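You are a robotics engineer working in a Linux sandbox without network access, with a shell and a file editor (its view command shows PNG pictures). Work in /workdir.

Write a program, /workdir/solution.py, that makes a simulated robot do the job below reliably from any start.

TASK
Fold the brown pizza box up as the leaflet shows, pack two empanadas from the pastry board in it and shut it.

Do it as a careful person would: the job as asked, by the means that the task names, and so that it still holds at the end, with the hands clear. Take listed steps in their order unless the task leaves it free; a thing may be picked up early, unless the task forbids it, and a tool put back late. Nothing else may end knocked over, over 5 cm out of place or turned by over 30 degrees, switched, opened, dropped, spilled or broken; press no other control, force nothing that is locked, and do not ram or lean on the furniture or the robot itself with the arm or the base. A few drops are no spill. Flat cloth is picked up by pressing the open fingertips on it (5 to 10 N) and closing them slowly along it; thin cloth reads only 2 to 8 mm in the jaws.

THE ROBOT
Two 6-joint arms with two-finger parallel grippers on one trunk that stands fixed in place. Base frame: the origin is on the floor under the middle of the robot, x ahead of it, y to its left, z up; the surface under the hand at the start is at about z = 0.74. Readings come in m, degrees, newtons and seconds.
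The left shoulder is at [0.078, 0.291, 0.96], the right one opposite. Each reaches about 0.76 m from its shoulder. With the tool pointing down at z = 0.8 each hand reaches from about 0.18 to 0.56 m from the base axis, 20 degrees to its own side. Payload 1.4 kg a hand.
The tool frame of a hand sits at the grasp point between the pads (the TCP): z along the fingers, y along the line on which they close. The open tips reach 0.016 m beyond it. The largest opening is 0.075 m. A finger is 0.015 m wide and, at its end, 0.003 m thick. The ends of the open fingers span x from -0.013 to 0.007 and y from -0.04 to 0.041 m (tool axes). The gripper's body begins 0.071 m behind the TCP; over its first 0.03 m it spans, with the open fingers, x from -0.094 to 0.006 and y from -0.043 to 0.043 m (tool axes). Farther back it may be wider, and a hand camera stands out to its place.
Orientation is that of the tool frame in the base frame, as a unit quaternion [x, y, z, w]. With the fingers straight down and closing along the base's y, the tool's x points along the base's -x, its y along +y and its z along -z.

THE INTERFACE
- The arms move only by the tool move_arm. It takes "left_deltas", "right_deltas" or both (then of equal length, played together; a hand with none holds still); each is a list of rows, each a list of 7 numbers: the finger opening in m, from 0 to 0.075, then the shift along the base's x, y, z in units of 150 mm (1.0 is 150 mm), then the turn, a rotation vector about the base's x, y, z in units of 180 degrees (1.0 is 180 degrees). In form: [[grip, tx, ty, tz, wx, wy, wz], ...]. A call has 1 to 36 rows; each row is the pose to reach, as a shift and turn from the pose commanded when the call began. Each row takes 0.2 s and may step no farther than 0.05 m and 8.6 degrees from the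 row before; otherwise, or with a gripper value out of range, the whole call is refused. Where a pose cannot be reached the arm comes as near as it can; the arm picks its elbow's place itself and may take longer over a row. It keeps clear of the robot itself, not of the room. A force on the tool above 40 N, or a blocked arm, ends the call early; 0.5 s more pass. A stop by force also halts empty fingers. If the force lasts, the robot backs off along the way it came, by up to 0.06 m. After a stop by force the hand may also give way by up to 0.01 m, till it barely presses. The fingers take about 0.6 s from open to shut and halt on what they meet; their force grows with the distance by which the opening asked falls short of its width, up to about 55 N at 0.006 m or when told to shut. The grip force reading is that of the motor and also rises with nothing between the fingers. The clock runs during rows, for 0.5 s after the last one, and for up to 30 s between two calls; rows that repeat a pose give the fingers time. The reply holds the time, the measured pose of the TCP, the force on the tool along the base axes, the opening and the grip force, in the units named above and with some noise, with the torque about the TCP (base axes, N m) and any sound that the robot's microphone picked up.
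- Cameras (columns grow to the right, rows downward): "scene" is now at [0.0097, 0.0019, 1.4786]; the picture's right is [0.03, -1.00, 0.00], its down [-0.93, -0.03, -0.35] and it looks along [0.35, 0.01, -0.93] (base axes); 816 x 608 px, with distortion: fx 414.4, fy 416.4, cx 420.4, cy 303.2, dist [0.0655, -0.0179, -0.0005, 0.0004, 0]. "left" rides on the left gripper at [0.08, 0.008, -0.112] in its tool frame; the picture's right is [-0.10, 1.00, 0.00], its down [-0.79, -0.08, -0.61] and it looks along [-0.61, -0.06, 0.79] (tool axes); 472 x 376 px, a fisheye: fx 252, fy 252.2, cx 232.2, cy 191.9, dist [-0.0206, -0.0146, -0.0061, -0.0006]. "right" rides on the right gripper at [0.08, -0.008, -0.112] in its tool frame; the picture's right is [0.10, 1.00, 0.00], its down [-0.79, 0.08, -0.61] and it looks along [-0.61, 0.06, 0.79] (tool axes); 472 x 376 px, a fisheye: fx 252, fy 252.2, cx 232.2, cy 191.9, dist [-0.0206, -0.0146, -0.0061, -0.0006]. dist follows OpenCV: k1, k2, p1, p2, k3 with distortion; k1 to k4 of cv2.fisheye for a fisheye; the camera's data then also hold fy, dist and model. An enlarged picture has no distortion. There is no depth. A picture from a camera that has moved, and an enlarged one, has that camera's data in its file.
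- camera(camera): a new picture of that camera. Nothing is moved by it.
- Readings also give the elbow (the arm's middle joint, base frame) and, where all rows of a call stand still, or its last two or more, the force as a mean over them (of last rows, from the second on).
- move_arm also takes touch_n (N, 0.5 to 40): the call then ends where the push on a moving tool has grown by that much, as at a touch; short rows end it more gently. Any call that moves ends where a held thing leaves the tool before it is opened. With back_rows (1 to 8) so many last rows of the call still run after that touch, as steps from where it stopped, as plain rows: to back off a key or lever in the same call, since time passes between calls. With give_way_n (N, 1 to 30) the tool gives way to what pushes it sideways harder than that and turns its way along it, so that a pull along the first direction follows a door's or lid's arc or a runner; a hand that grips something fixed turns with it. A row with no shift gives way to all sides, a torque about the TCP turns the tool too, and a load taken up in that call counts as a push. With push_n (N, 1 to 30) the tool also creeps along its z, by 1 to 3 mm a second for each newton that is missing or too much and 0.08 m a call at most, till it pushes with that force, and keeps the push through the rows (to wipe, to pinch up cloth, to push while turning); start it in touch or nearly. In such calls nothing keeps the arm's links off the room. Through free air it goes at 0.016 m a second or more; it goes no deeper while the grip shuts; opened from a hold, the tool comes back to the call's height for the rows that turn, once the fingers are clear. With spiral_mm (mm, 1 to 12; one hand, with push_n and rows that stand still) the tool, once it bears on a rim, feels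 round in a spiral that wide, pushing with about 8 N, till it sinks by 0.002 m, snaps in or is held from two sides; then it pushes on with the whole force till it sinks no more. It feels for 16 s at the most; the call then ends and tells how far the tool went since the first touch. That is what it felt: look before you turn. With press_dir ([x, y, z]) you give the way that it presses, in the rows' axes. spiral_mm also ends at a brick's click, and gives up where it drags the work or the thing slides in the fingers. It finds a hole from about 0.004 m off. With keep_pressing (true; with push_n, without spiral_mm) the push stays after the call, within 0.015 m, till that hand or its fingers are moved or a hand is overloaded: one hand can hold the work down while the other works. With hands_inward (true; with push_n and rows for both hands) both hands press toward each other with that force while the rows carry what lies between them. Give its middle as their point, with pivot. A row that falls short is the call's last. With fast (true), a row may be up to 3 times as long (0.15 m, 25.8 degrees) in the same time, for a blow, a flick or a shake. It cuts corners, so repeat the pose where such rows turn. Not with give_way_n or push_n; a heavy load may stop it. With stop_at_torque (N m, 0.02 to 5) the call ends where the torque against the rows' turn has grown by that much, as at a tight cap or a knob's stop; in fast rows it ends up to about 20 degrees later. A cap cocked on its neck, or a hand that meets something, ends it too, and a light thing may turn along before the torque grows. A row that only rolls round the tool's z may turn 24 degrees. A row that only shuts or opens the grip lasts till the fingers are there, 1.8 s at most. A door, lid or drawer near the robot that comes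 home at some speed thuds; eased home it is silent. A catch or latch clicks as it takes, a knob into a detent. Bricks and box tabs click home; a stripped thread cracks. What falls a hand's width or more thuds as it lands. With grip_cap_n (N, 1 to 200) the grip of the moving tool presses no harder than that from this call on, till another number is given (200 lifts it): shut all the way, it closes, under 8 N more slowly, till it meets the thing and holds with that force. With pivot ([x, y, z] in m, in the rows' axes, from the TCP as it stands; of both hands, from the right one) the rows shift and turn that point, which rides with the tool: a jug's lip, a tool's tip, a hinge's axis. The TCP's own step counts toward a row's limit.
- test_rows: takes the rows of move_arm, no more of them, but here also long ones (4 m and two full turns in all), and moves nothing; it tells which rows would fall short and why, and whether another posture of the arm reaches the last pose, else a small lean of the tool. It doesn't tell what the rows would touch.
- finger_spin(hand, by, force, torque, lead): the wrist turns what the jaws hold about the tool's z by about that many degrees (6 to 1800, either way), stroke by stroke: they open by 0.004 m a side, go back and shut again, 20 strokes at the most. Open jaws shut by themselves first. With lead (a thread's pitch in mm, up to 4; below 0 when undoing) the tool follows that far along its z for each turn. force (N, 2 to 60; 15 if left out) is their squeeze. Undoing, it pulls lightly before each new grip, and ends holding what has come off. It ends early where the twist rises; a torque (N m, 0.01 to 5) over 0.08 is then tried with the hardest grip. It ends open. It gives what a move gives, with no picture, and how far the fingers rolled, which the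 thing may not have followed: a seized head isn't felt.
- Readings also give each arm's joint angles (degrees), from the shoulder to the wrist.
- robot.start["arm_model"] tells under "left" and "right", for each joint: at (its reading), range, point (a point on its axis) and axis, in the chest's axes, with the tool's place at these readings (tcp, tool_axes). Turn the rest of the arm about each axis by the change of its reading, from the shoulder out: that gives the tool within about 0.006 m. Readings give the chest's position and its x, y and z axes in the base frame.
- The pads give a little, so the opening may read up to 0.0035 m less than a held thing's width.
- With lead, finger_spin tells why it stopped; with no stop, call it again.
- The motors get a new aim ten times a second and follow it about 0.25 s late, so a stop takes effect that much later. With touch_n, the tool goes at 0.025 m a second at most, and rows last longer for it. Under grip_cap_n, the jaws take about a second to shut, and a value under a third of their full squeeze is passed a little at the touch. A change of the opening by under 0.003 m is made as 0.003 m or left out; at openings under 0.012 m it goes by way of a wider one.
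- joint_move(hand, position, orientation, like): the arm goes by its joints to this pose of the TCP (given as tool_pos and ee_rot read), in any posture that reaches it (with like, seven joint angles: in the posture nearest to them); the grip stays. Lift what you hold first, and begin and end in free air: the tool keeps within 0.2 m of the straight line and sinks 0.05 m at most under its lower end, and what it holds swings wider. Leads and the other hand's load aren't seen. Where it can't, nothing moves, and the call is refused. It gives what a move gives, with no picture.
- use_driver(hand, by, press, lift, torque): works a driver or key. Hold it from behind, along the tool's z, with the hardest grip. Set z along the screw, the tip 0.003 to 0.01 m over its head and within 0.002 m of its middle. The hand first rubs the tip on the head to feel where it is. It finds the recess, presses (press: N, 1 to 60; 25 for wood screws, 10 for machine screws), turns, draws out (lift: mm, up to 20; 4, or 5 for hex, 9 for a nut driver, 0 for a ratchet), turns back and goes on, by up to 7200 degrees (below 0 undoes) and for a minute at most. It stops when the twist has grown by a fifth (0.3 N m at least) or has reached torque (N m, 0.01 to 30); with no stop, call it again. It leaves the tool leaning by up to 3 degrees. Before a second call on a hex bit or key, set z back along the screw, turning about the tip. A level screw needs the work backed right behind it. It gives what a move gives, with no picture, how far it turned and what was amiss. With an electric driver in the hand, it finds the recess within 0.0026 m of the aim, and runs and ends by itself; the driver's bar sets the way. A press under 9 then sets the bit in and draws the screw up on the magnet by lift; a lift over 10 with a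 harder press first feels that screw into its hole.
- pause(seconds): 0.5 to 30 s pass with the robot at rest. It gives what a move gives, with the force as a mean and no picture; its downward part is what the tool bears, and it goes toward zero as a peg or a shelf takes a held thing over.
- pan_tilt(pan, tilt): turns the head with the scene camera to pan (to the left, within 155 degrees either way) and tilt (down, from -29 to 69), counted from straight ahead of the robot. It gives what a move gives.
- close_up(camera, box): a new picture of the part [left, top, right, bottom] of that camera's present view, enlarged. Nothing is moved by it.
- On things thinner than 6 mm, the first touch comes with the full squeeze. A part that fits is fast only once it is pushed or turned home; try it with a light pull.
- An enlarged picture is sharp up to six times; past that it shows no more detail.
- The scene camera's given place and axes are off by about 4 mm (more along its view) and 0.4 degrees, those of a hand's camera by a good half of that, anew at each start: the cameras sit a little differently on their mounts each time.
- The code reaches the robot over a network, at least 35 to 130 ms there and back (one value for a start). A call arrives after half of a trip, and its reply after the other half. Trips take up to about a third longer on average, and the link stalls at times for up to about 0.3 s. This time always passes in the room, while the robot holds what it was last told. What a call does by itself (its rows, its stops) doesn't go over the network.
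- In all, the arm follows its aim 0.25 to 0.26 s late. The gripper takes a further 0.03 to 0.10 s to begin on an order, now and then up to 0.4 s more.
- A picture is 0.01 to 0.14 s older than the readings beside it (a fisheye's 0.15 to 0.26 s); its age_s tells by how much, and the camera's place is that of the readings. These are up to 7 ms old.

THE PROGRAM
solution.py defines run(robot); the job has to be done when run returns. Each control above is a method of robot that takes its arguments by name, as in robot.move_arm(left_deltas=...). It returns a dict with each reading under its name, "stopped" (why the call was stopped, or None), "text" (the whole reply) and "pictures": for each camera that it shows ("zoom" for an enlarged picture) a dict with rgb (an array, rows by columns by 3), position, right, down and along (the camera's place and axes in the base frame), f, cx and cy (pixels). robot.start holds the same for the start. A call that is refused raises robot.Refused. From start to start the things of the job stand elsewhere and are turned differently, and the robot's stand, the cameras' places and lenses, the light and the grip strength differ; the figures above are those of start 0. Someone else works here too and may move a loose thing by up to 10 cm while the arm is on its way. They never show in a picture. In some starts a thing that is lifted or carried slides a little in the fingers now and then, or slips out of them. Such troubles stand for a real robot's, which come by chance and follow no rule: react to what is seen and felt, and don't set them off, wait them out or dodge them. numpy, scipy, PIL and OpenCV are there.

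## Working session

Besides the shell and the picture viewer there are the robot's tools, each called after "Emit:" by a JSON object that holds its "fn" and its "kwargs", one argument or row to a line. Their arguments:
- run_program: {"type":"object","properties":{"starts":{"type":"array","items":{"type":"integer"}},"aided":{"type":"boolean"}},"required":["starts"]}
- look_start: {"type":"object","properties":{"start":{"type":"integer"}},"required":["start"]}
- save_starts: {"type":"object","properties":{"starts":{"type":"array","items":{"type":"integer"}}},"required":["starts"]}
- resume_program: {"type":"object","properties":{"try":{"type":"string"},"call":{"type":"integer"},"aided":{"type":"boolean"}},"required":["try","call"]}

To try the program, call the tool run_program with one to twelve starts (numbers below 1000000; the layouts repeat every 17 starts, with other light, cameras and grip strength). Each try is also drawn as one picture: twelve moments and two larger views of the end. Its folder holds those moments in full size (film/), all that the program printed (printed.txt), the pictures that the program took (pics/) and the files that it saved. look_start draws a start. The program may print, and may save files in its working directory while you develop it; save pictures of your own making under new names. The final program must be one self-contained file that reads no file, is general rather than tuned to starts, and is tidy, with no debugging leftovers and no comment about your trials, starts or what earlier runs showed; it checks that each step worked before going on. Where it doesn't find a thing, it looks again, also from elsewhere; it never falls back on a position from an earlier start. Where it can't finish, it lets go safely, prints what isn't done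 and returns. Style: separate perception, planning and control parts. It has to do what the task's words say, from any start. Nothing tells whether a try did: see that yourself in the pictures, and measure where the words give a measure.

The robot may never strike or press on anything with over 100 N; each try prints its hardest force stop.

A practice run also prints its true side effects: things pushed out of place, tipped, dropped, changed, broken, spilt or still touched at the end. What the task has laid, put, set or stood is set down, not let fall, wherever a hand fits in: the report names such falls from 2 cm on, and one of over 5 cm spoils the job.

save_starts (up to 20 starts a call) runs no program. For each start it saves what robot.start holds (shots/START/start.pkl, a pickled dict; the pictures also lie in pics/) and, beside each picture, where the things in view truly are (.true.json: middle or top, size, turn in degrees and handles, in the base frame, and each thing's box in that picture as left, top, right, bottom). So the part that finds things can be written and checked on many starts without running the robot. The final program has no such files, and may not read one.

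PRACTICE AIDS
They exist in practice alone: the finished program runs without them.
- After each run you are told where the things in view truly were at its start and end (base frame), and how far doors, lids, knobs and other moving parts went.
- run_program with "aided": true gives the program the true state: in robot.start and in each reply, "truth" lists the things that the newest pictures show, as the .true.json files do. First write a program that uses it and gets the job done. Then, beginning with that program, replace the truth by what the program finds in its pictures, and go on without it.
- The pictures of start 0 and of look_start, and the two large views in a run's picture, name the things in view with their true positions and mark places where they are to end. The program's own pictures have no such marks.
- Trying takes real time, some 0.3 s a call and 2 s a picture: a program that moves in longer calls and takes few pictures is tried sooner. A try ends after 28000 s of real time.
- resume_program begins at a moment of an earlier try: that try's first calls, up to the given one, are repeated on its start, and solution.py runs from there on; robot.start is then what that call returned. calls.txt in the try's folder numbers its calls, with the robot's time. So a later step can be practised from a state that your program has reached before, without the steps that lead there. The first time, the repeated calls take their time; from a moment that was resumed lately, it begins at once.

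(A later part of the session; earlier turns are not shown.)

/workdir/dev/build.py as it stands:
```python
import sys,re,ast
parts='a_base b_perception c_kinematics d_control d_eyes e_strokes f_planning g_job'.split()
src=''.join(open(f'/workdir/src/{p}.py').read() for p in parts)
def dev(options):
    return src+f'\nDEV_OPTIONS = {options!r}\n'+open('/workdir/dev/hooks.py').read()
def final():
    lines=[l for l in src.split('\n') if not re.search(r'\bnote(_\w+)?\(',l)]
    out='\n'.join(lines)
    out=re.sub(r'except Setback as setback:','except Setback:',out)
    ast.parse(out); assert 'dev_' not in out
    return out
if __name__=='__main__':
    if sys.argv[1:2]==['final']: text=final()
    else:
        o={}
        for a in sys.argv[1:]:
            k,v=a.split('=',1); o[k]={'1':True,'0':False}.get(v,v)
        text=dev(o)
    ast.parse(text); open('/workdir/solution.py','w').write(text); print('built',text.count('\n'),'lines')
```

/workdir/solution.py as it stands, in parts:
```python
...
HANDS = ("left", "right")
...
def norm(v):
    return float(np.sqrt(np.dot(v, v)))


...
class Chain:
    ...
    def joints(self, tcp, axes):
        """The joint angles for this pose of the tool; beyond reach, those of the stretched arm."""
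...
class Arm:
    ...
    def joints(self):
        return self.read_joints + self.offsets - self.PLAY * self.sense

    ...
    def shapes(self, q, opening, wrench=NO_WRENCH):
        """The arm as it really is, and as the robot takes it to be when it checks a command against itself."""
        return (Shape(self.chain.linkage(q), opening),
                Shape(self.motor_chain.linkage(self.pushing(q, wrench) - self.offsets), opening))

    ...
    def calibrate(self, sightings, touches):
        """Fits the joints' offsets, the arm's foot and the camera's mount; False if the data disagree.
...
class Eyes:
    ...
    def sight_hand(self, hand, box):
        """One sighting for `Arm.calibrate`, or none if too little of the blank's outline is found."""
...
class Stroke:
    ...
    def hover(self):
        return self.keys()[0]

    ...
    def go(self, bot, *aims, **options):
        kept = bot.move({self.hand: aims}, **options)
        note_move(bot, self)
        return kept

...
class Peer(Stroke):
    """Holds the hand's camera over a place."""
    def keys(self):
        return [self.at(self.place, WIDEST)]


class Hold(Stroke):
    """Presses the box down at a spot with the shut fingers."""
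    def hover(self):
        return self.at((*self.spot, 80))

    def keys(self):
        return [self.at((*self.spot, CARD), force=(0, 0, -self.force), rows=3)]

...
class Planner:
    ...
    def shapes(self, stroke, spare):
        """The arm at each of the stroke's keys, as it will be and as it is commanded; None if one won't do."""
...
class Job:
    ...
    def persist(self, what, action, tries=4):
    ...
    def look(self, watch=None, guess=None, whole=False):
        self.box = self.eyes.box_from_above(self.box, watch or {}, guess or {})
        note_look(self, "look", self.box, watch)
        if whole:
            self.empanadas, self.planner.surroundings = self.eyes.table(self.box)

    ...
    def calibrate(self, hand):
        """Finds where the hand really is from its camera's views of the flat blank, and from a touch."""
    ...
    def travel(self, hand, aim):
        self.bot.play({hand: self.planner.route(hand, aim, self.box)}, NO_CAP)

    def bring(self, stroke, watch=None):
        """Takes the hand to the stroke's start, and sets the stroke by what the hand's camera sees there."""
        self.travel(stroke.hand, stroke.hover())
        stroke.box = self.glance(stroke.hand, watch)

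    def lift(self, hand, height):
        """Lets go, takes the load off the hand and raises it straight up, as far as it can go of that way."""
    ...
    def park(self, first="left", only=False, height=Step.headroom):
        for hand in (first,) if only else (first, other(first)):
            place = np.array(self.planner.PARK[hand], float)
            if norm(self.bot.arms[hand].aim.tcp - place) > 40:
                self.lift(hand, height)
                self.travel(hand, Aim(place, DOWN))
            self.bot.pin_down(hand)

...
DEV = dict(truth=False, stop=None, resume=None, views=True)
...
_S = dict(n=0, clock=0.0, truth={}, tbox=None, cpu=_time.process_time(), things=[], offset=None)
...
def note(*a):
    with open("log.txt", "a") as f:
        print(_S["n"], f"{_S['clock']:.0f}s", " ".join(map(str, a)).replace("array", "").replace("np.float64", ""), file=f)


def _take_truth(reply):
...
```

```bash
cd /workdir && python3 dev/lg.py '076_start41' 870 1023 | cut -c1-150 | grep -v empanadas; python3 dev/lg.py '076_start41' 786 800 | cut -c1-200
```

```text
== 076_start41
870 STEP shut the lid box [384.9 107.8 -4.7] BW=30 FBE=88 FFE=88 FS=90 FW=52 FL=90 W=89 IW=99 NBE=88 NFE=88 NS=90 NW=50 WT=80 TRUE BW=29 FBE=84 FFE=90
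870 strokes (Hook(left, 238, [-4 10]), Guide(right, 270, [-18 -30]))
873 GLANCE RIGHT [378.6 105 -5.5] err[-7.4 3 -0.5]
875 Guide r [49.8 -83.9 34.1] > [50 -82 36] F [0 0 0] o0 |386,102,-5
878 GLANCE LEFT [386.1 108.7 -4.3] err[0.1 6.7 0.7]
880 Hook l [79 240.2 71.3] > [79 239 71] F [0 0 0] o68 |386,102,-5
882 Hook l [79.6 58.3 168.7] > [79 62 167] F [0 -1 0] o68 FBE=89 L=8 |386,95,-7
884 Hook l [77.1 8.4 146.3] > [79 3 152] F [0 -1 -2] o68 BW=91 FBE=90 L=22 |386,95,-8
886 Guide r [-28.1 -133.8 92.5] > [-30 -135 90] F [0 0 0] o0 L=18 |387,87,-11
888 Guide r [-119.8 23 140] > [-121 25 140] F [0 0 0] o0 |387,86,-11
890 Hook l [73.2 8.4 146.2] > [71 8 151] F [0 -1 -2] o50 BW=81 FBE=89 L=13 |374,62,-21
890 Guide r [-99.1 10.3 123] > [-99 11 122] F [0 0 0] o0 |374,62,-21
892 Hook l [44.2 14 142.6] > [59 9 151] F [-8 0 -2] o46 BW=79 FW=63 L=12 |351,57,-17
892 Guide r [-65 10.8 128.9] > [-78 6 119] F [8 0 0] o0 |351,57,-17
894 Hook l [44.6 -10 132.4] > [59 -16 133] F [-8 -1 -2] o46 BW=85 FW=66 FL=108 L=13 |352,54,-23 tilt1.0
894 Guide r [-62.2 -7 112] > [-78 -10 100] F [8 0 0] o0 |352,54,-23 tilt1.0
896 Hook l [26.7 -32.1 95.6] > [59 -35 109] F [-5 -1 -2] o46 BW=79 FW=52 FL=94 L=11 |332,22,-41
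896 Guide r [-52.6 -14 94.3] > [-79 -19 80] F [5 0 0] o0 |332,22,-41
898 Hook l [40.2 -39.8 84.8] > [59 -43 93] F [-2 -1 -2] o46 BW=74 FL=90 |329,16,-42
898 Guide r [-62.5 -24.5 71.7] > [-79 -23 65] F [2 0 0] o0 |329,16,-42
900 Hook l [63.2 -48.1 89.6] > [66 -48 94] F [0 -1 -2] o62 BW=73 FBE=88 |329,16,-42
900 Guide r [-96.1 -19.5 93.6] > [-97 -20 92] F [0 0 0] o0 |329,16,-42
902 Guide r [-106.4 -108.6 111.8] > [-105 -110 110] F [0 0 0] o0 |329,16,-42
906 Hook l [72.9 -39.3 172.9] > [66 -39 170] F [0 0 0] o62 BW=71 |329,16,-42
909 lost ((0.986741761020972), (1.0)) [-43 -57.6 -48.4]
911 LOOK [327.8 22 -42] BW:47/44 L:3/6 NW:50/49 FW:58/? err[-1.2 6 0]
911 STEP shut the lid box [327.8 22 -42] BW=44 FBE=88 FFE=88 FS=90 FW=52 FL=90 W=89 IW=99 L=6 NBE=88 NFE=88 NS=90 NW=49 WT=80 TRUE BW=44 FBE=88 FFE=90
912 LOOK [328 22 -42] err[-1 6 0]
913 relocation (Tow(right, 180, [-10 0]),) [430 60 15] spare 1 serves 2 of 2
916 GLANCE RIGHT [326.3 18.8 -42.1] err[-2.7 2.8 -0.1]
918 Tow r [0.4 -70 26.8] > [0 -73 24] F [0 0 0] o30 BW=44 FBE=85 L=6 |329,16,-42
920 Tow r [1.1 -70.1 24.6] > [0 -73 24] F [0 0 0] o10 |329,17,-42
922 Tow r [106.7 58.6 25.3] > [111 60 24] F [0 0 0] o10 BW=42 IW=88 |424,53,14
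924 Tow r [109.3 60.8 88.1] > [111 60 85] F [0 0 0] o30 WT=90 |424,53,14
927 LOOK [421.5 60.5 14.9] err[-2.5 7.5 0.9]
928 strokes (Hook(left, 238, [4 18]), Guide(right, 270, [-12 -10]))
931 GLANCE RIGHT [418.5 59 14.7] err[-5.5 6 0.7]
933 Guide r [50 -83 36.1] > [50 -82 36] F [0 0 0] o0 |424,53,14
936 GLANCE LEFT [420.2 61.4 14.5] err[-3.8 8.4 0.5]
938 Hook l [78.8 195.5 123.3] > [79 194 121] F [0 0 0] o68 |424,53,14
940 Hook l [80.3 59 167.1] > [79 62 165] F [0 -1 0] o68 FBE=89 L=12 |424,53,14
942 Hook l [80.3 8 141.8] > [79 3 151] F [0 -1 -2] o68 BW=91 FBE=90 L=25 |426,51,13
944 Guide r [-29.7 -135.6 93.2] > [-30 -135 90] F [0 0 0] o0 L=20 |430,43,9
946 Guide r [-121.5 23.2 139] > [-121 25 140] F [0 0 0] o0 |431,42,9
948 Hook l [76.3 9.4 143.7] > [71 8 150] F [0 -1 -2] o50 L=16 |430,36,6
948 Guide r [-98.2 11.6 122.6] > [-99 11 122] F [0 0 0] o0 |430,36,6
950 Hook l [56.5 14.9 144.2] > [60 9 150] F [-8 0 -2] o47 BW=87 FBE=89 FW=75 NW=97 |420,30,5
950 Guide r [-74.2 4.9 122.9] > [-78 6 119] F [8 0 0] o0 |420,30,5
952 Hook l [58.2 -8.6 134] > [60 -16 132] F [-8 -1 -2] o47 BW=91 FBE=90 FW=70 L=21 NW=104 |424,29,-5
952 Guide r [-66.6 -5.8 114] > [-78 -10 100] F [8 0 0] o0 |424,29,-5
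954 Hook l [53.8 -33.6 113] > [60 -35 108] F [-5 -1 -2] o46 FW=52 L=41 NW=99 |431,33,-16
954 Guide r [-71.7 -20 84.3] > [-79 -19 80] F [5 0 0] o0 |431,33,-16
956 Hook l [51.9 -44.1 100.8] > [60 -43 92] F [-2 -1 -2] o47 FW=44 L=52 NW=90 |434,34,-18
956 Guide r [-80.5 -25 63.2] > [-79 -23 65] F [2 0 0] o0 |434,34,-18
958 Hook l [62.2 -49.9 97.3] > [66 -47 93] F [0 -1 -2] o62 FW=39 L=54 NW=86 |435,33,-19
958 Guide r [-93.7 -19.5 96.6] > [-97 -20 92] F [0 0 0] o0 |435,33,-19
960 Guide r [-104.7 -108.6 113] > [-105 -110 110] F [0 0 0] o0 |435,33,-19
964 Hook l [70.1 -40.7 173.7] > [66 -39 169] F [0 0 0] o62 BW=78 FBE=89 FW=40 L=40 NW=57 |435,33,-19
967 LOOK [433.6 40.1 -19.2] BW:40/48! L:39/29! NW:89/57! FW:54/? err[-1.4 7.1 -0.2]
967 STEP shut the lid box [433.6 40.1 -19.2] BW=48 FBE=88 FFE=88 FS=90 FW=40 FL=90 W=89 IW=99 L=29 NBE=88 NFE=88 NS=90 NW=57 WT=80 TRUE BW=48 FBE=88 F
968 LOOK [433.1 39.1 -18.5] err[-1.9 6.1 0.5]
969 relocation (Tow(right, 180, [-10 0]),) [385 90 5] spare 1 serves 2 of 2
972 GLANCE RIGHT [432.1 37.6 -18.3] err[-2.9 4.6 0.7]
974 Tow r [0.9 -72.5 25.7] > [0 -73 24] F [0 0 0] o30 BW=48 FBE=86 L=29 |435,33,-19
976 Tow r [2 -71.5 25.3] > [0 -73 24] F [0 0 0] o10 |434,32,-18
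978 Tow r [-27.6 -32.5 25.3] > [-32 -32 24] F [0 0 0] o10 BW=47 |390,81,4
980 Tow r [-32.4 -31.8 86.6] > [-32 -32 85] F [0 0 0] o30 |390,81,4
983 LOOK [388.3 87.5 4.2] err[-1.7 6.5 0.2]
984 strokes (Hook(left, 238, [4 26]), Guide(right, 270, [-12 -10]))
987 GLANCE RIGHT [383.7 86.3 3.8] err[-6.3 5.3 -0.2]
989 Guide r [48.6 -84.2 35.3] > [50 -82 36] F [0 0 0] o0 |390,81,4
992 GLANCE LEFT [386.7 88.1 3.8] err[-3.3 7.1 -0.2]
994 Hook l [73.3 122 170.9] > [79 121 163] F [0 0 0] o68 FBE=84 L=43 |390,81,4
996 Hook l [74.1 57.3 181.6] > [79 63 167] F [0 -1 0] o68 FBE=87 L=46 |390,81,4
998 Hook l [78.4 5.2 148.6] > [79 4 153] F [0 -1 -2] o68 BW=80 FBE=89 L=43 |390,81,4
1000 Guide r [-27.7 -134.7 93.3] > [-30 -135 90] F [0 0 0] o0 |390,81,4
1002 Guide r [-119.4 23.5 139.4] > [-120 25 140] F [0 0 0] o0 |390,81,4
1004 Hook l [73 10.1 146.2] > [71 8 152] F [0 -1 -2] o50 L=42 |391,81,3
1004 Guide r [-100.2 9.3 119.8] > [-99 11 122] F [0 0 0] o0 |391,81,3
1006 Hook l [55.5 10 148.7] > [60 9 151] F [-7 0 -2] o48 BW=79 FW=51 L=49 NW=89 |390,81,4
1006 Guide r [-72.2 10.3 120.9] > [-78 6 119] F [8 0 0] o0 |390,81,4
1008 Hook l [55.1 -12.9 131.8] > [60 -15 133] F [-7 -1 -2] o47 FW=49 L=55 NW=91 |390,81,4
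1008 Guide r [-72.8 -7.8 106] > [-78 -10 100] F [8 0 0] o0 |390,81,4
1010 Hook l [55.6 -34.1 108] > [60 -34 110] F [-5 -1 -2] o47 FW=27 L=65 NW=88 |392,82,2
1010 Guide r [-73.4 -18.3 84] > [-79 -19 80] F [5 0 0] o0 |392,82,2
1012 Hook l [56.8 -41.8 91.4] > [60 -43 93] F [-2 -1 -2] o47 FW=18 L=71 NW=87 |395,79,-2
1012 Guide r [-73.6 -20.1 69.8] > [-79 -23 65] F [2 0 0] o0 |395,79,-2
1014 Hook l [61.8 -44.4 90.8] > [66 -47 95] F [0 -1 -2] o62 BW=88 FW=17 |395,79,-2
1014 Guide r [-95.8 -20.5 94.2] > [-97 -20 92] F [0 0 0] o0 |395,79,-2
1016 Guide r [-104.4 -106.4 113.3] > [-105 -110 110] F [0 0 0] o0 |395,79,-3
1020 Hook l [70.7 -38.8 175] > [66 -38 171] F [0 0 0] o62 BW=83 FW=33 L=59 |395,78,-3
1023 LOOK [393.1 84.3 -2.1] BW:84/83 L:60/59 NW:86/86 FW:32/33 err[-1.9 6.3 0.9]
1023 STEP shut the lid box [393.1 84.3 -2.1] BW=83 FBE=88 FFE=88 FS=90 FW=33 FL=90 W=89 IW=99 L=59 NBE=88 NFE=88 NS=90 NW=86 WT=80 TRUE BW=83 FBE=89 F
1023 strokes (Hook(left, 238, [4 18]), Guide(right, 270, [-12 -30]))
== 076_start41
786 LOOK [384.9 107.7 -4.6] BW:27/30 L:4/-0 NW:52/50 err[-2.1 5.7 0.4]
786 STEP pack two empanadas box [384.9 107.7 -4.6] BW=30 FBE=88 FFE=88 FS=90 FW=52 FL=90 W=89 IW=99 NBE=88 NFE=88 NS=90 NW=50 WT=80 TRUE BW=30 FBE=84 FFE=90 FS=89 FW=52 FL=90 W=89 IW=88 NBE=89 N
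786 strokes (Place(right, 270, [-0 -24]),)
789 empanadas [(([389.3, -170.8]), (754.0), 106)] TRUE [(([460., -153., 769]), 113), (([371., -180., 769]), 101)]
789 SETBACK pack two empanadas the empanada is not where it was
792 LOOK [384.9 107.8 -4.9] err[-2.1 5.8 0.1]
793 empanadas [(([372.3, -175.1]), (754.0), 95), (([461.2, -145.5]), (754.0), 104)] TRUE [(([460., -153., 769]), 113), (([371., -180., 769]), 101)]
793 STEP pack two empanadas box [384.9 107.8 -4.9] BW=30 FBE=88 FFE=88 FS=90 FW=52 FL=90 W=89 IW=99 NBE=88 NFE=88 NS=90 NW=50 WT=80 TRUE BW=30 FBE=84 FFE=90 FS=89 FW=52 FL=90 W=89 IW=88 NBE=89 N
793 strokes (Place(right, 270, [-0 -24]),)
796 empanadas [(([373.2, -179.5]), (754.0), 94), (([460.9, -157]), (754.0), 116)] TRUE [(([460., -153., 769]), 113), (([371., -180., 769]), 101)]
798 Fetch r [96.9 -257 54] > [98 -257 54] F [0 0 0] o75 |387,102,-5
```

```bash
cd /workdir
cat src/b_perception.py | sed -n 1,290p
```

```text
# ---------------------------------------------------------------------------------------
# Perception
# ---------------------------------------------------------------------------------------

class View:
    """A picture with its camera. `hidden` marks the pixels that the robot itself covers."""

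    def __init__(self, picture):
        self.rgb = np.asarray(picture["rgb"])
        self.origin = 1000 * np.array(picture["position"], float)
        self.axes = Rotation.from_matrix([picture[k] for k in ("right", "down", "along")]).as_matrix()
        self.focal = np.array([picture["f"], picture.get("fy", picture["f"])], float)
        self.centre = np.array([picture["cx"], picture["cy"]], float)
        self.fisheye = picture.get("model") == "fisheye"
        self.dist = picture.get("dist")
        self.hidden = np.zeros(self.rgb.shape[:2], np.uint8)

    def moved(self, rotation, shift):
        """The same picture with the camera's pose put through a rigid motion."""
        view = copy.copy(self)
        view.origin, view.axes = rotation @ self.origin + shift, self.axes @ rotation.T
        return view

    def project(self, points):
        seen = (np.asarray(points) - self.origin) @ self.axes.T
        xy, depth, k = seen[..., :2], seen[..., 2:], self.dist
        if self.fisheye:
            r = np.linalg.norm(xy, axis=-1, keepdims=True) + 1e-9
            t = np.minimum(np.arctan2(r, depth), 1.35)
            xy = xy / r * t * (1 + k[0] * t ** 2 + k[1] * t ** 4 + k[2] * t ** 6 + k[3] * t ** 8)
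        else:
            xy = xy / np.maximum(depth, 20)
            if k is not None:
                xy = np.clip(xy, -1.3, 1.3)
                x, y, r2 = xy[..., 0], xy[..., 1], (xy ** 2).sum(-1)
                grow = 1 + k[0] * r2 + k[1] * r2 ** 2 + k[4] * r2 ** 3
                xy = np.stack([x * grow + 2 * k[2] * x * y + k[3] * (r2 + 2 * x * x),
                               y * grow + 2 * k[3] * x * y + k[2] * (r2 + 2 * y * y)], -1)
        return self.centre + self.focal * xy

    def hide(self, solids, margin):
        """Marks what the convex hulls of these point sets cover, grown by `margin` pixels."""
        for solid in solids:
            solid = solid[(solid - self.origin) @ self.axes[2] > 20]
            if len(solid) > 2:
                hull = cv2.convexHull(np.clip(self.project(solid), -8000, 8000).astype(np.int32))
                cv2.fillConvexPoly(self.hidden, hull, 1)
                cv2.polylines(self.hidden, [hull], True, 1, 2 * margin + 1)
        if self.fisheye:
            rows, columns = np.indices(self.hidden.shape)
            self.hidden[np.hypot(columns - self.centre[0], rows - self.centre[1]) > 0.95 * self.focal[0]] = 1


def sample(image, pixels, border=None):
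    mode = cv2.BORDER_REPLICATE if border is None else cv2.BORDER_CONSTANT
    return cv2.remap(image, pixels.astype(np.float32), None, cv2.INTER_LINEAR, borderMode=mode,
                     borderValue=border or 0)


def disc(radius):
    return cv2.getStructuringElement(cv2.MORPH_ELLIPSE, (2 * int(radius) + 1,) * 2)


class TopView:
    """A view cast onto a level plane: columns run along x and rows along y, `cell` mm apart."""

    def __init__(self, view, height, low, high, cell):
        self.camera, self.height, self.low, self.cell = view.origin, height, np.array(low, float), cell
        x, y = np.meshgrid(*(np.arange(a, b, cell) for a, b in zip(low, high)))
        self.xy = np.stack([x, y], -1)
        pixels = view.project(np.dstack([x, y, np.full_like(x, height, float)]))
        self.rgb = sample(view.rgb, pixels)
        self.seen = sample(view.hidden.astype(np.float32), pixels, border=1) < 0.01

    def shadow(self, box):
        """The cells that the box covers as seen from the camera."""
        mask = np.zeros(self.seen.shape, np.uint8)
        for corners in box.corners().values():
            rays = corners - self.camera
            xy = self.camera[:2] + rays[:, :2] * ((self.height - self.camera[2]) / rays[:, 2:])
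            cv2.fillConvexPoly(mask, np.round((xy - self.low) / self.cell * 8).astype(np.int32), 1, shift=3)
        return mask


def log_colours(rgb, blur=1.0):
    return np.log(cv2.GaussianBlur(rgb.astype(np.float32), (0, 0), blur) + 5).transpose(2, 0, 1)


def tan(rgb):
    """Highest for brown card, lower for grey and white things, lowest for red ones."""
    red, green, blue = log_colours(rgb)
    return (green - blue) - 0.6 * (red - green)


def card_votes(colour, level, seen):
    """+1 where a pixel has the card's colour, -1 where it has not, 0 where nothing is seen."""
    return (np.clip((colour - 0.5 * level) / (0.25 * level), -1, 1) * seen).astype(np.float32)


def card_colour(rgb, seen, card):
    """The picture's tan, counted from that of a grey thing, and the card's own level in it."""
    colour = tan(rgb)
    level = np.median(colour[card & seen]) if (card & seen).sum() > 200 else np.percentile(colour[seen], 93)
    return colour - (level - CARD_TAN), CARD_TAN


CARD_TAN = 0.28
WORKSPACE = (100, -650), (900, 700)


def search_box(view, box, yaws):
    """The place, anywhere in the workspace, where the box's outline best matches card-coloured cells."""
    top = TopView(view, box.origin[2] + CARD, *WORKSPACE, cell=4)
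    votes = card_votes(*card_colour(top.rgb, top.seen, np.zeros_like(top.seen)), top.seen)
    reach, best = 340, (-np.inf, box)
    patch = TopView(view, top.height, box.origin[:2] - reach, box.origin[:2] + reach + 1, top.cell)
    for yaw in yaws:
        inside = patch.shadow(box.placed(*box.origin[:2], yaw))
        template = 2.0 * inside - cv2.dilate(inside, disc(4))
        match = cv2.filter2D(votes, -1, template.astype(np.float32), borderType=cv2.BORDER_CONSTANT)
        _, score, _, (column, row) = cv2.minMaxLoc(match)
        if score > best[0]:
            best = (score, box.placed(*top.xy[row, column], yaw))
    return best[1]


class BoxMatch:
    """Scores states of the box in one view by the card they cover and the cut edges they explain."""

    EDGE_WEIGHT = 1.0

    def __init__(self, view, box):
        self.view = view
        self.pixel = norm(box.origin - view.origin) / view.focal[0]
        self.line = max(1, int(round(2 / self.pixel)))
        seen = view.hidden == 0
        inside = cv2.erode((self.draw(box) > 0).astype(np.uint8), disc(4)) > 0
        self.votes = card_votes(*card_colour(view.rgb, seen, inside), seen)
        light = log_colours(view.rgb, 0.6)[1]
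        slope = np.hypot(cv2.Sobel(light, -1, 1, 0), cv2.Sobel(light, -1, 0, 1)) / (8 * self.pixel)
        self.edges = (cv2.GaussianBlur(np.minimum(slope / 0.15, 1), (0, 0), 0.7 / self.pixel) - 0.3) * seen
        self.edges = self.edges.astype(np.float32)

    def draw(self, box):
        """1 where the box shows a face, 3 where it shows a free edge."""
        image = np.zeros(self.view.hidden.shape, np.uint8)
        corners, frames = box.corners(), box.frames()
        depth = {name: norm(c.mean(0) - self.view.origin) - 1.5 * c[:, 2].mean() for name, c in corners.items()}
        for name in sorted(corners, key=depth.get, reverse=True):
            rim = corners[name]
            if self.view.fisheye:
                rim = (rim[:, None] + (np.roll(rim, -1, 0) - rim)[:, None] * np.arange(4)[:, None] / 4).reshape(-1, 3)
            across = frames[name][0][:, 2] * CARD / 2
            pixels = np.round(self.view.project([rim, rim + across, rim - across]) * 8).astype(np.int32)
            cv2.fillConvexPoly(image, cv2.convexHull(pixels[1:].reshape(-1, 2)), 1, shift=3)
            if name.split()[-1] in ("side", "ear", "wing", "flap") or name == "inner wall":
                free = np.roll(pixels[0], -(4 if self.view.fisheye else 1), 0)
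                cv2.polylines(image, [free[:len(free) - 3 * self.view.fisheye]], False, 3, self.line, shift=3)
        return image

    def score(self, box):
        """In square millimetres of matching picture."""
        total, image = 0, self.draw(box)
        for values, mask in ((self.votes, image), (self.EDGE_WEIGHT * self.edges, image & 2)):
            total += cv2.mean(values, mask)[0] * cv2.countNonZero(mask)
        return total * self.pixel ** 2

    def agreement(self, box):
        """The share of the box's seen pixels that look like card, and the share of it that is seen."""
        covered = self.votes[self.draw(box) > 0]
        seen = np.count_nonzero(covered)
        return (covered > 0).sum() / max(seen, 1), seen / max(len(covered), 1)


def fit_box(matches, box, ranges=None):
    """Adjusts the box's place, and the creases in `ranges` within their (least, most), to the views."""
    ranges = ranges or {}
    names = list(ranges)
    start = np.r_[box.place, [np.clip(box.angles[name], *ranges[name]) for name in names]]
    low, high = np.array([(-np.inf, np.inf)] * 3 + [ranges[name] for name in names], float).T
    spread = np.r_[10, 10, 5, (high - low)[3:] / 4]

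    def state(x):
        return box.placed(*x[:3]).folded(dict(zip(names, x[3:])))

    def score(x):
        return sum(match.score(state(x)) for match in matches) - 5 * (((x - start) / spread) ** 2).sum()

    def climb(x, value, moves):
        for move in moves:
            for sign in (1, -1):
                while True:
                    trial = np.clip(x + sign * move, low, high)
                    gain = score(trial) - value
                    if gain <= 0:
                        break
                    x, value = trial, value + gain
        return x, value

    units = np.diag(np.r_[1, 1, 0.4, np.full(len(names), 2.0)])
    swings = [units[2] + np.radians(0.4) * 100 * np.r_[box.axes[:2, 0], np.zeros(len(start) - 2)]]
    swings += [units[3 + i] - units[3 + names.index(PANELS[name].parent)]
               for i, name in enumerate(names) if PANELS[name].parent in names]
    moves = np.vstack([units, swings])
    x, value = start, score(start)
    for scale in (4, 2, 1, 1, 0.5, 0.25):
        x, value = climb(x, value, scale * moves)
        for i in range(3, len(x)) if scale in (4, 2) else ():
            for angle in np.arange(low[i], high[i], 5):
                trial = np.where(np.arange(len(x)) == i, angle, x)
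                x, value = max((x, value), (trial, score(trial)), key=lambda pair: pair[1])
    return state(x)


def outline_samples(box, nearest, step):
    """Points on the flat blank's edge, with their outward normals, that have the table beside them."""
    points, normals = [], []
    for run in OUTLINE:
        for a, b in zip(np.array(run[:-1]), np.array(run[1:])):
            length = norm(b - a)
            along = (b - a) / length
            for d in np.arange(2 + step / 2, length - 2, step) if length > 7 else ():
                for sign in (1, -1):
                    points.append([*(a + d * along) * [sign, 1], CARD])
                    normals.append([sign * along[1], -along[0], 0])
    points, normals = box.point(points), np.array(normals) @ box.axes.T
    beside_table = points[:, 0] + 10 * normals[:, 0] > nearest
    return points[beside_table], normals[beside_table]


def sight_blank(view, box, nearest):
    """The rigid motion that puts the view's camera right, judged by the flat blank's outline.

    Returns its rotation and shift, and the number of outline samples that agree with it.
    """
    (points, normals), middle = outline_samples(box, nearest, 4), box.point((0, 60, CARD))
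    image = np.sqrt(cv2.GaussianBlur(view.rgb[..., 1].astype(np.float32), (0, 0), 0.7) + 4)
    hidden = view.hidden.astype(np.float32)

    def corrected(x):
        rotation = from_rotvec(x[3:] / 200)
        return rotation, middle + x[:3] - rotation @ middle

    def pixels(x, at=points):
        return view.moved(*corrected(x)).project(at)

    x = np.zeros(6)
    for reach in (10, 7, 4, 3, 2):
        at = pixels(x)
        along = pixels(x, points + np.cross(Z, normals)) - at
        along /= np.linalg.norm(along, axis=1)[:, None] + 1e-9
        out = along[:, ::-1] * [1, -1]
        out *= np.sign(((pixels(x, points + normals) - at) * out).sum(1))[:, None]
        steps = np.arange(-reach - 1, reach + 1.1, 0.5)
        lines = at[:, None] + steps[:, None] * out[:, None]
        profile = sum(sample(image, lines + k * along[:, None]) for k in (-1, 0, 1)) / 3
        drop, steps = profile[:, :-4] - profile[:, 4:], steps[2:-2]
        peak = np.clip(np.argmax(drop * (1 - 0.3 * np.abs(steps) / reach), 1), 1, len(steps) - 2)
        a, b, c = (drop[np.arange(len(peak)), peak + k] for k in (-1, 0, 1))
        offset = steps[peak] + 0.5 * np.clip(0.5 * (a - c) / np.minimum(a - 2 * b + c, -1e-6), -1, 1)
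        found, usable = at + offset[:, None] * out, (b > 0.8) & (sample(hidden, lines, border=1).max(1) < 0.01)

        def misfit(x):
            return np.r_[((found - pixels(x)) * out).sum(1) * usable, 0.01 * x]

        x = least_squares(misfit, x, loss="cauchy", f_scale=max(0.3, reach / 8), max_nfev=12).x
    return *corrected(x), int((usable & (np.abs(misfit(x)[:-6]) < 1)).sum())


def aim_at_blank(view, box, nearest):
    """The view turned about its camera till the blank's outline lies on an edge from light to dark."""
    points, normals = outline_samples(box, nearest, 8)
    inner, outer = points - 4 * normals, points + 4 * normals
    image = np.sqrt(cv2.GaussianBlur(view.rgb[..., 1].astype(np.float32), (0, 0), 1.5) + 4)
    slides = np.array(list(itertools.product(range(-39, 40, 3), repeat=2)))
    best = (-np.inf, view)
    for roll in range(-10, 11, 2):
        spin = turn(Z, roll)[:2, :2]
        a, b = ((view.project(p) - view.centre) @ spin.T + view.centre + slides[:, None] for p in (inner, outer))
        usable = sample(view.hidden.astype(np.float32), b, border=1) < 0.01
        scores = (np.clip(sample(image, a) - sample(image, b), -1, 2) * usable).sum(1)
        if scores.max() > best[0]:
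            right, down = slides[scores.argmax()] / view.focal
            rotation = from_rotvec(np.array([down, -right, -np.radians(roll)]) @ view.axes)
            best = (scores.max(), view.moved(rotation, view.origin - rotation @ view.origin))
    return best[1]
```

```bash
cd /workdir && cat > dev/probe3.py <<'E'

def run(robot):
    _S["robot"] = robot; _take_truth(robot.start); DEV["views"] = False
    job = Job(robot); rng = np.random.default_rng(int(1e4 * robot.start["left_tool_pos"][0])); data = []
    try:
        job.persist("find", job.survey)
        for hand in HANDS: job.persist("cal", lambda: job.calibrate(hand))
        def record(hand, tag):
            arm = job.bot.arms[hand]; s = job.eyes.sight_hand(hand, job.box)
            data.append(dict(hand=hand, tag=tag, read=arm.read_joints.copy(), sense=arm.sense.copy(), cmd=arm.motor_chain.joints(*arm.commanded[:2]),
                             goal=arm.goal, sight=s[0] if s else None, tbox=_S["tbox"], box=job.box.place, off=arm.offsets.copy()))
        for hand in HANDS:
            n = 0
            for _ in range(3000):
                lean = rng.uniform(-35, 35, 2)
                if norm(lean) > 40: continue
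                p = Peer(hand, job.box, rng.uniform(70, 290), lean, 0, place=(rng.uniform(-140, 140), rng.uniform(-170, 280), rng.choice([30, 72, 130])))
                if not job.planner.shapes(p, 1): continue
                try:
                    job.lift(hand, 70); job.travel(hand, p.hover()); record(hand, "free"); n += 1
                except Setback as e: note("SB", e)
                if n == 26: break
            n = 0
            for _ in range(3000):
                lean = rng.uniform(-25, 25, 2)
                p = Hold(hand, job.box, rng.uniform(70, 290), lean, 0, spot=(rng.uniform(-70, 70), rng.uniform(-150, 240)), force=30)
                if not job.planner.shapes(p, 1): continue
                try:
                    job.park(hand); job.look(); job.bring(p); n += 1
                    for f in (4, 15, 30, 15):
                        p.force = f
                        p.run(job.bot) if f == 4 else p.go(job.bot, *p.keys())
                        record(hand, f"hold{n}")
                except Setback as e: note("SB", e)
                if n == 5: break
            job.park(hand)
    except Exception:
        print(_tb.format_exc()[-500:])
    _pickle.dump((data, {k: v for k, v in robot.start.items() if k != "pictures"}), open("probe.pkl", "wb"))
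E
python3 dev/build.py truth=0 && cat dev/probe3.py >> solution.py
```

```text
built 2682 lines
```

Emit:
{"fn": "run_program", "kwargs": {
  "starts": [16,39,45]
}}

```text
start 16: the program ran to its end; ended at 607 s after 494 calls; force stops 0; side effects: none; picture: runs/077_start16/film.png
truly, at the start (base frame, m): brown pizza box middle [0.387, 0.152, 0.741], turned -6.0 degrees; empanada middle [0.333, -0.188, 0.769], turned 117.0 degrees; brown pizza box inside top [0.387, 0.153, 0.743], turned -6.0 degrees; empanada middle [0.41, -0.136, 0.769], turned 129.0 degrees; pastry board middle [0.372, -0.162, 0.747], turned 124.0 degrees; brown pizza box left side middle [0.285, 0.163, 0.741], turned to 0.0 degrees (shut 90.0, open 0.0); brown pizza box left front ear middle [0.274, 0.063, 0.741], turned to -0.0 degrees (shut 90.0, open 0.0); brown pizza box front wall middle [0.377, 0.054, 0.741], turned to -0.0 degrees (shut 90.0, open 0.0); brown pizza box wall top middle [0.374, 0.029, 0.741], turned to -0.0 degrees (shut 90.0, open 0.0); brown pizza box inner wall middle [0.372, 0.005, 0.741], turned to 0.0 degrees (shut 90.0, open 0.0); brown pizza box left back ear middle [0.295, 0.26, 0.741], turned to 0.0 degrees (shut 90.0, open 0.0); brown pizza box back wall middle [0.398, 0.249, 0.741], turned to -0.0 degrees (shut 90.0, open 0.0); brown pizza box right side middle [0.49, 0.141, 0.741], turned to 0.0 degrees (shut 90.0, open 0.0); brown pizza box right front ear middle [0.479, 0.041, 0.741], turned to -0.0 degrees (shut 90.0, open 0.0); brown pizza box right back ear middle [0.5, 0.238, 0.741], turned to 0.0 degrees (shut 90.0, open 0.0); brown pizza box left lid wing middle [0.315, 0.354, 0.741], turned to 0.0 degrees (shut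 90.0, open 0.0)
truly, at the end (base frame, m): brown pizza box middle [0.392, 0.153, 0.742], turned -8.0 degrees; empanada middle [0.333, -0.188, 0.769], turned 117.0 degrees; brown pizza box inside top [0.392, 0.154, 0.743], turned -8.0 degrees; empanada middle [0.41, -0.136, 0.769], turned 129.0 degrees; new sieve middle [0.36, -0.46, 0.786], turned -90.0 degrees; ring nut middle [0.26, -0.49, 0.75], turned 180.0 degrees; brown pizza box left lid wing middle [0.325, 0.357, 0.742], turned to 0.1 degrees (shut 90.0, open 0.0); rusty sieve middle [0.47, -0.38, 0.786], turned -90.0 degrees; brown pizza box lid flap middle [0.429, 0.43, 0.742], turned to 0.1 degrees (shut 90.0, open 0.0); brown pizza box left back ear middle [0.303, 0.263, 0.742], turned to 0.0 degrees (shut 90.0, open 0.0); brown pizza box lid middle [0.417, 0.342, 0.742], turned to -0.0 degrees (shut 90.0, open 0.0); brown pizza box back wall middle [0.405, 0.25, 0.742], turned to 0.0 degrees (shut 90.0, open 0.0); brown pizza box right lid wing middle [0.51, 0.333, 0.742], turned to 0.1 degrees (shut 90.0, open 0.0); brown pizza box left side middle [0.29, 0.166, 0.742], turned to 0.0 degrees (shut 90.0, open 0.0); pastry board middle [0.372, -0.162, 0.747], turned 124.0 degrees; brown pizza box right back ear middle [0.507, 0.236, 0.742], turned to 0.0 degrees (shut 90.0, open 0.0)
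truly, parts that move: brown pizza box left side turns from 90 (shut) to 0 (open) degrees: 0 at the start, 0 to 0 on the way, 0 at the end; brown pizza box left front ear turns from 90 (shut) to 0 (open) degrees: -0 at the start, -0 to -0 on the way, 0 at the end; brown pizza box front wall turns from 90 (shut) to 0 (open) degrees: -0 at the start, -0.1 to -0 on the way, 0 at the end; brown pizza box wall top turns from 90 (shut) to 0 (open) degrees: -0 at the start, -0 to 0.5 on the way, 0.5 at the end; brown pizza box inner wall turns from 90 (shut) to 0 (open) degrees: 0 at the start, 0 to 0 on the way, -0 at the end; brown pizza box left back ear turns from 90 (shut) to 0 (open) degrees: 0 at the start, 0 to 0 on the way, 0 at the end; brown pizza box back wall turns from 90 (shut) to 0 (open) degrees: -0 at the start, -0 to -0 on the way, 0 at the end; brown pizza box right side turns from 90 (shut) to 0 (open) degrees: 0 at the start, 0 to 0 on the way, 0 at the end

start 39: the program ran to its end; ended at 546 s after 473 calls; force stops 0; side effects: none; picture: runs/077_start39/film.png
truly, at the start (base frame, m): brown pizza box middle [0.465, 0.065, 0.741], turned -13.0 degrees; empanada middle [0.547, -0.222, 0.769], turned -75.0 degrees; brown pizza box inside top [0.466, 0.067, 0.743], turned -13.0 degrees; empanada middle [0.639, -0.206, 0.769], turned -87.0 degrees; brown pizza box left lid wing middle [0.418, 0.275, 0.741], turned to 0.0 degrees (shut 90.0, open 0.0); brown pizza box lid flap middle [0.529, 0.338, 0.741], turned to 0.0 degrees (shut 90.0, open 0.0); ring nut middle [0.41, -0.49, 0.75], turned 180.0 degrees; brown pizza box lid middle [0.509, 0.252, 0.741], turned to 0.0 degrees (shut 90.0, open 0.0); brown pizza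 box left back ear middle [0.387, 0.184, 0.741], turned to 0.0 degrees (shut 90.0, open 0.0); new sieve middle [0.51, -0.46, 0.786], turned -90.0 degrees; brown pizza box back wall middle [0.488, 0.161, 0.741], turned to -0.0 degrees (shut 90.0, open 0.0); brown pizza box right lid wing middle [0.6, 0.233, 0.741], turned to 0.0 degrees (shut 90.0, open 0.0); brown pizza box left side middle [0.365, 0.089, 0.741], turned to 0.0 degrees (shut 90.0, open 0.0)
truly, at the end (base frame, m): brown pizza box middle [0.468, 0.066, 0.742], turned -13.0 degrees; empanada middle [0.547, -0.222, 0.769], turned -75.0 degrees; brown pizza box inside top [0.469, 0.068, 0.743], turned -13.0 degrees; empanada middle [0.639, -0.206, 0.769], turned -87.0 degrees; ring nut middle [0.41, -0.49, 0.75], turned 180.0 degrees; new sieve middle [0.51, -0.46, 0.786], turned -90.0 degrees; brown pizza box left lid wing middle [0.421, 0.276, 0.742], turned to 0.3 degrees (shut 90.0, open 0.0); brown pizza box left back ear middle [0.39, 0.184, 0.742], turned to 0.0 degrees (shut 90.0, open 0.0); brown pizza box lid flap middle [0.531, 0.339, 0.742], turned to 0.0 degrees (shut 90.0, open 0.0); brown pizza box lid middle [0.511, 0.252, 0.741], turned to 0.0 degrees (shut 90.0, open 0.0); rusty sieve middle [0.62, -0.38, 0.786], turned -90.0 degrees; brown pizza box back wall middle [0.49, 0.162, 0.741], turned to 0.0 degrees (shut 90.0, open 0.0); brown pizza box left side middle [0.368, 0.089, 0.742], turned to 0.0 degrees (shut 90.0, open 0.0)
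truly, parts that move: brown pizza box left lid wing turns from 90 (shut) to 0 (open) degrees: 0 at the start, 0 to 0.3 on the way, 0.3 at the end; brown pizza box lid flap turns from 90 (shut) to 0 (open) degrees: 0 at the start, 0 to 0 on the way, 0 at the end; brown pizza box lid turns from 90 (shut) to 0 (open) degrees: 0 at the start, 0 to 0.1 on the way, 0 at the end; brown pizza box left back ear turns from 90 (shut) to 0 (open) degrees: 0 at the start, 0 to 0 on the way, 0 at the end; brown pizza box back wall turns from 90 (shut) to 0 (open) degrees: -0 at the start, -0.1 to -0 on the way, 0 at the end; brown pizza box right lid wing turns from 90 (shut) to 0 (open) degrees: 0 at the start, 0 to 0 on the way, 0 at the end; brown pizza box left side turns from 90 (shut) to 0 (open) degrees: 0 at the start, 0 to 0 on the way, 0 at the end; brown pizza box right back ear turns from 90 (shut) to 0 (open) degrees: 0 at the start, 0 to 0 on the way, 0 at the end

start 45: the program ran to its end; ended at 331 s after 276 calls; force stops 0; side effects: none; picture: runs/077_start45/film.png
truly, at the start (base frame, m): brown pizza box middle [0.399, 0.126, 0.741], turned 29.0 degrees; empanada middle [0.435, -0.274, 0.769], turned 57.0 degrees; brown pizza box inside top [0.399, 0.128, 0.743], turned 29.0 degrees; empanada middle [0.362, -0.216, 0.769], turned 45.0 degrees; brown pizza box back wall middle [0.351, 0.212, 0.741], turned to -0.0 degrees (shut 90.0, open 0.0); pastry board middle [0.398, -0.245, 0.747], turned 52.0 degrees; brown pizza box left back ear middle [0.262, 0.161, 0.741], turned to 0.0 degrees (shut 90.0, open 0.0); brown pizza box left side middle [0.31, 0.076, 0.741], turned to 0.0 degrees (shut 90.0, open 0.0); brown pizza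 box right back ear middle [0.441, 0.262, 0.741], turned to 0.0 degrees (shut 90.0, open 0.0); brown pizza box lid middle [0.305, 0.293, 0.741], turned to -0.0 degrees (shut 90.0, open 0.0); brown pizza box right side middle [0.489, 0.177, 0.741], turned to 0.0 degrees (shut 90.0, open 0.0); brown pizza box left lid wing middle [0.223, 0.249, 0.741], turned to 0.0 degrees (shut 90.0, open 0.0); brown pizza box front wall middle [0.448, 0.041, 0.741], turned to -0.0 degrees (shut 90.0, open 0.0); brown pizza box right lid wing middle [0.385, 0.341, 0.741], turned to 0.0 degrees (shut 90.0, open 0.0); brown pizza box left front ear middle [0.359, -0.012, 0.741], turned to -0.0 degrees (shut 90.0, open 0.0); brown pizza box wall top middle [0.46, 0.019, 0.741], turned to -0.0 degrees (shut 90.0, open 0.0)
truly, at the end (base frame, m): brown pizza box middle [0.402, 0.124, 0.742], turned 30.0 degrees; empanada middle [0.435, -0.274, 0.769], turned 57.0 degrees; brown pizza box inside top [0.401, 0.126, 0.743], turned 30.0 degrees; empanada middle [0.362, -0.216, 0.769], turned 45.0 degrees; brown pizza box left lid wing middle [0.225, 0.247, 0.742], turned to 0.0 degrees (shut 90.0, open 0.0); brown pizza box lid flap middle [0.263, 0.368, 0.742], turned to 0.1 degrees (shut 90.0, open 0.0); brown pizza box lid middle [0.307, 0.291, 0.741], turned to 0.0 degrees (shut 90.0, open 0.0); brown pizza box left back ear middle [0.264, 0.158, 0.742], turned to 0.0 degrees (shut 90.0, open 0.0); brown pizza box back wall middle [0.353, 0.21, 0.742], turned to 0.0 degrees (shut 90.0, open 0.0); ring nut middle [0.31, -0.54, 0.75], turned 180.0 degrees; brown pizza box right lid wing middle [0.387, 0.339, 0.742], turned to 0.1 degrees (shut 90.0, open 0.0); new sieve middle [0.41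, -0.51, 0.786], turned -90.0 degrees; brown pizza box left side middle [0.312, 0.073, 0.742], turned to 0.0 degrees (shut 90.0, open 0.0); brown pizza box right back ear middle [0.443, 0.26, 0.742], turned to 0.0 degrees (shut 90.0, open 0.0); rusty sieve middle [0.52, -0.43, 0.786], turned -90.0 degrees; pastry board middle [0.398, -0.245, 0.747], turned 52.0 degrees
truly, parts that move: brown pizza box back wall turns from 90 (shut) to 0 (open) degrees: -0 at the start, -0 to -0 on the way, 0 at the end; brown pizza box left back ear turns from 90 (shut) to 0 (open) degrees: 0 at the start, 0 to 0 on the way, 0 at the end; brown pizza box left side turns from 90 (shut) to 0 (open) degrees: 0 at the start, 0 to 0 on the way, 0 at the end; brown pizza box right back ear turns from 90 (shut) to 0 (open) degrees: 0 at the start, 0 to 0 on the way, 0 at the end; brown pizza box lid turns from 90 (shut) to 0 (open) degrees: -0 at the start, -0 to 0.2 on the way, 0 at the end; brown pizza box right side turns from 90 (shut) to 0 (open) degrees: 0 at the start, 0 to 0 on the way, 0 at the end; brown pizza box left lid wing turns from 90 (shut) to 0 (open) degrees: 0 at the start, 0 to 0 on the way, 0 at the end; brown pizza box front wall turns from 90 (shut) to 0 (open) degrees: -0 at the start, -0 to -0 on the way, -0 at the end
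ay({hand: self.planner.route(hand, aim, self.box)}, NO_CAP)
    ~~~~~~~~~~~~~^^^^^^^^^^^^^^^^^^^^^^^^^^^^^^^^^^^^^^^^^^^^^^^^^^^^^^^^^
  File "solution.py", line 957, in play
    raise NoWay(verdict)
<run_path>.NoWay: left hand would fall short: row 1, 2, 3, 4, 5, 6, 7, 8, 9, 10, 11 (row 1: joint 4 at its end (1 is at the shoulder); short by 0.022 m and 5.0 degrees; no clear posture reaches the last pose from here; it does with the tool turned by [20.0, -21.0, -6.0] degrees about the base axes)
```

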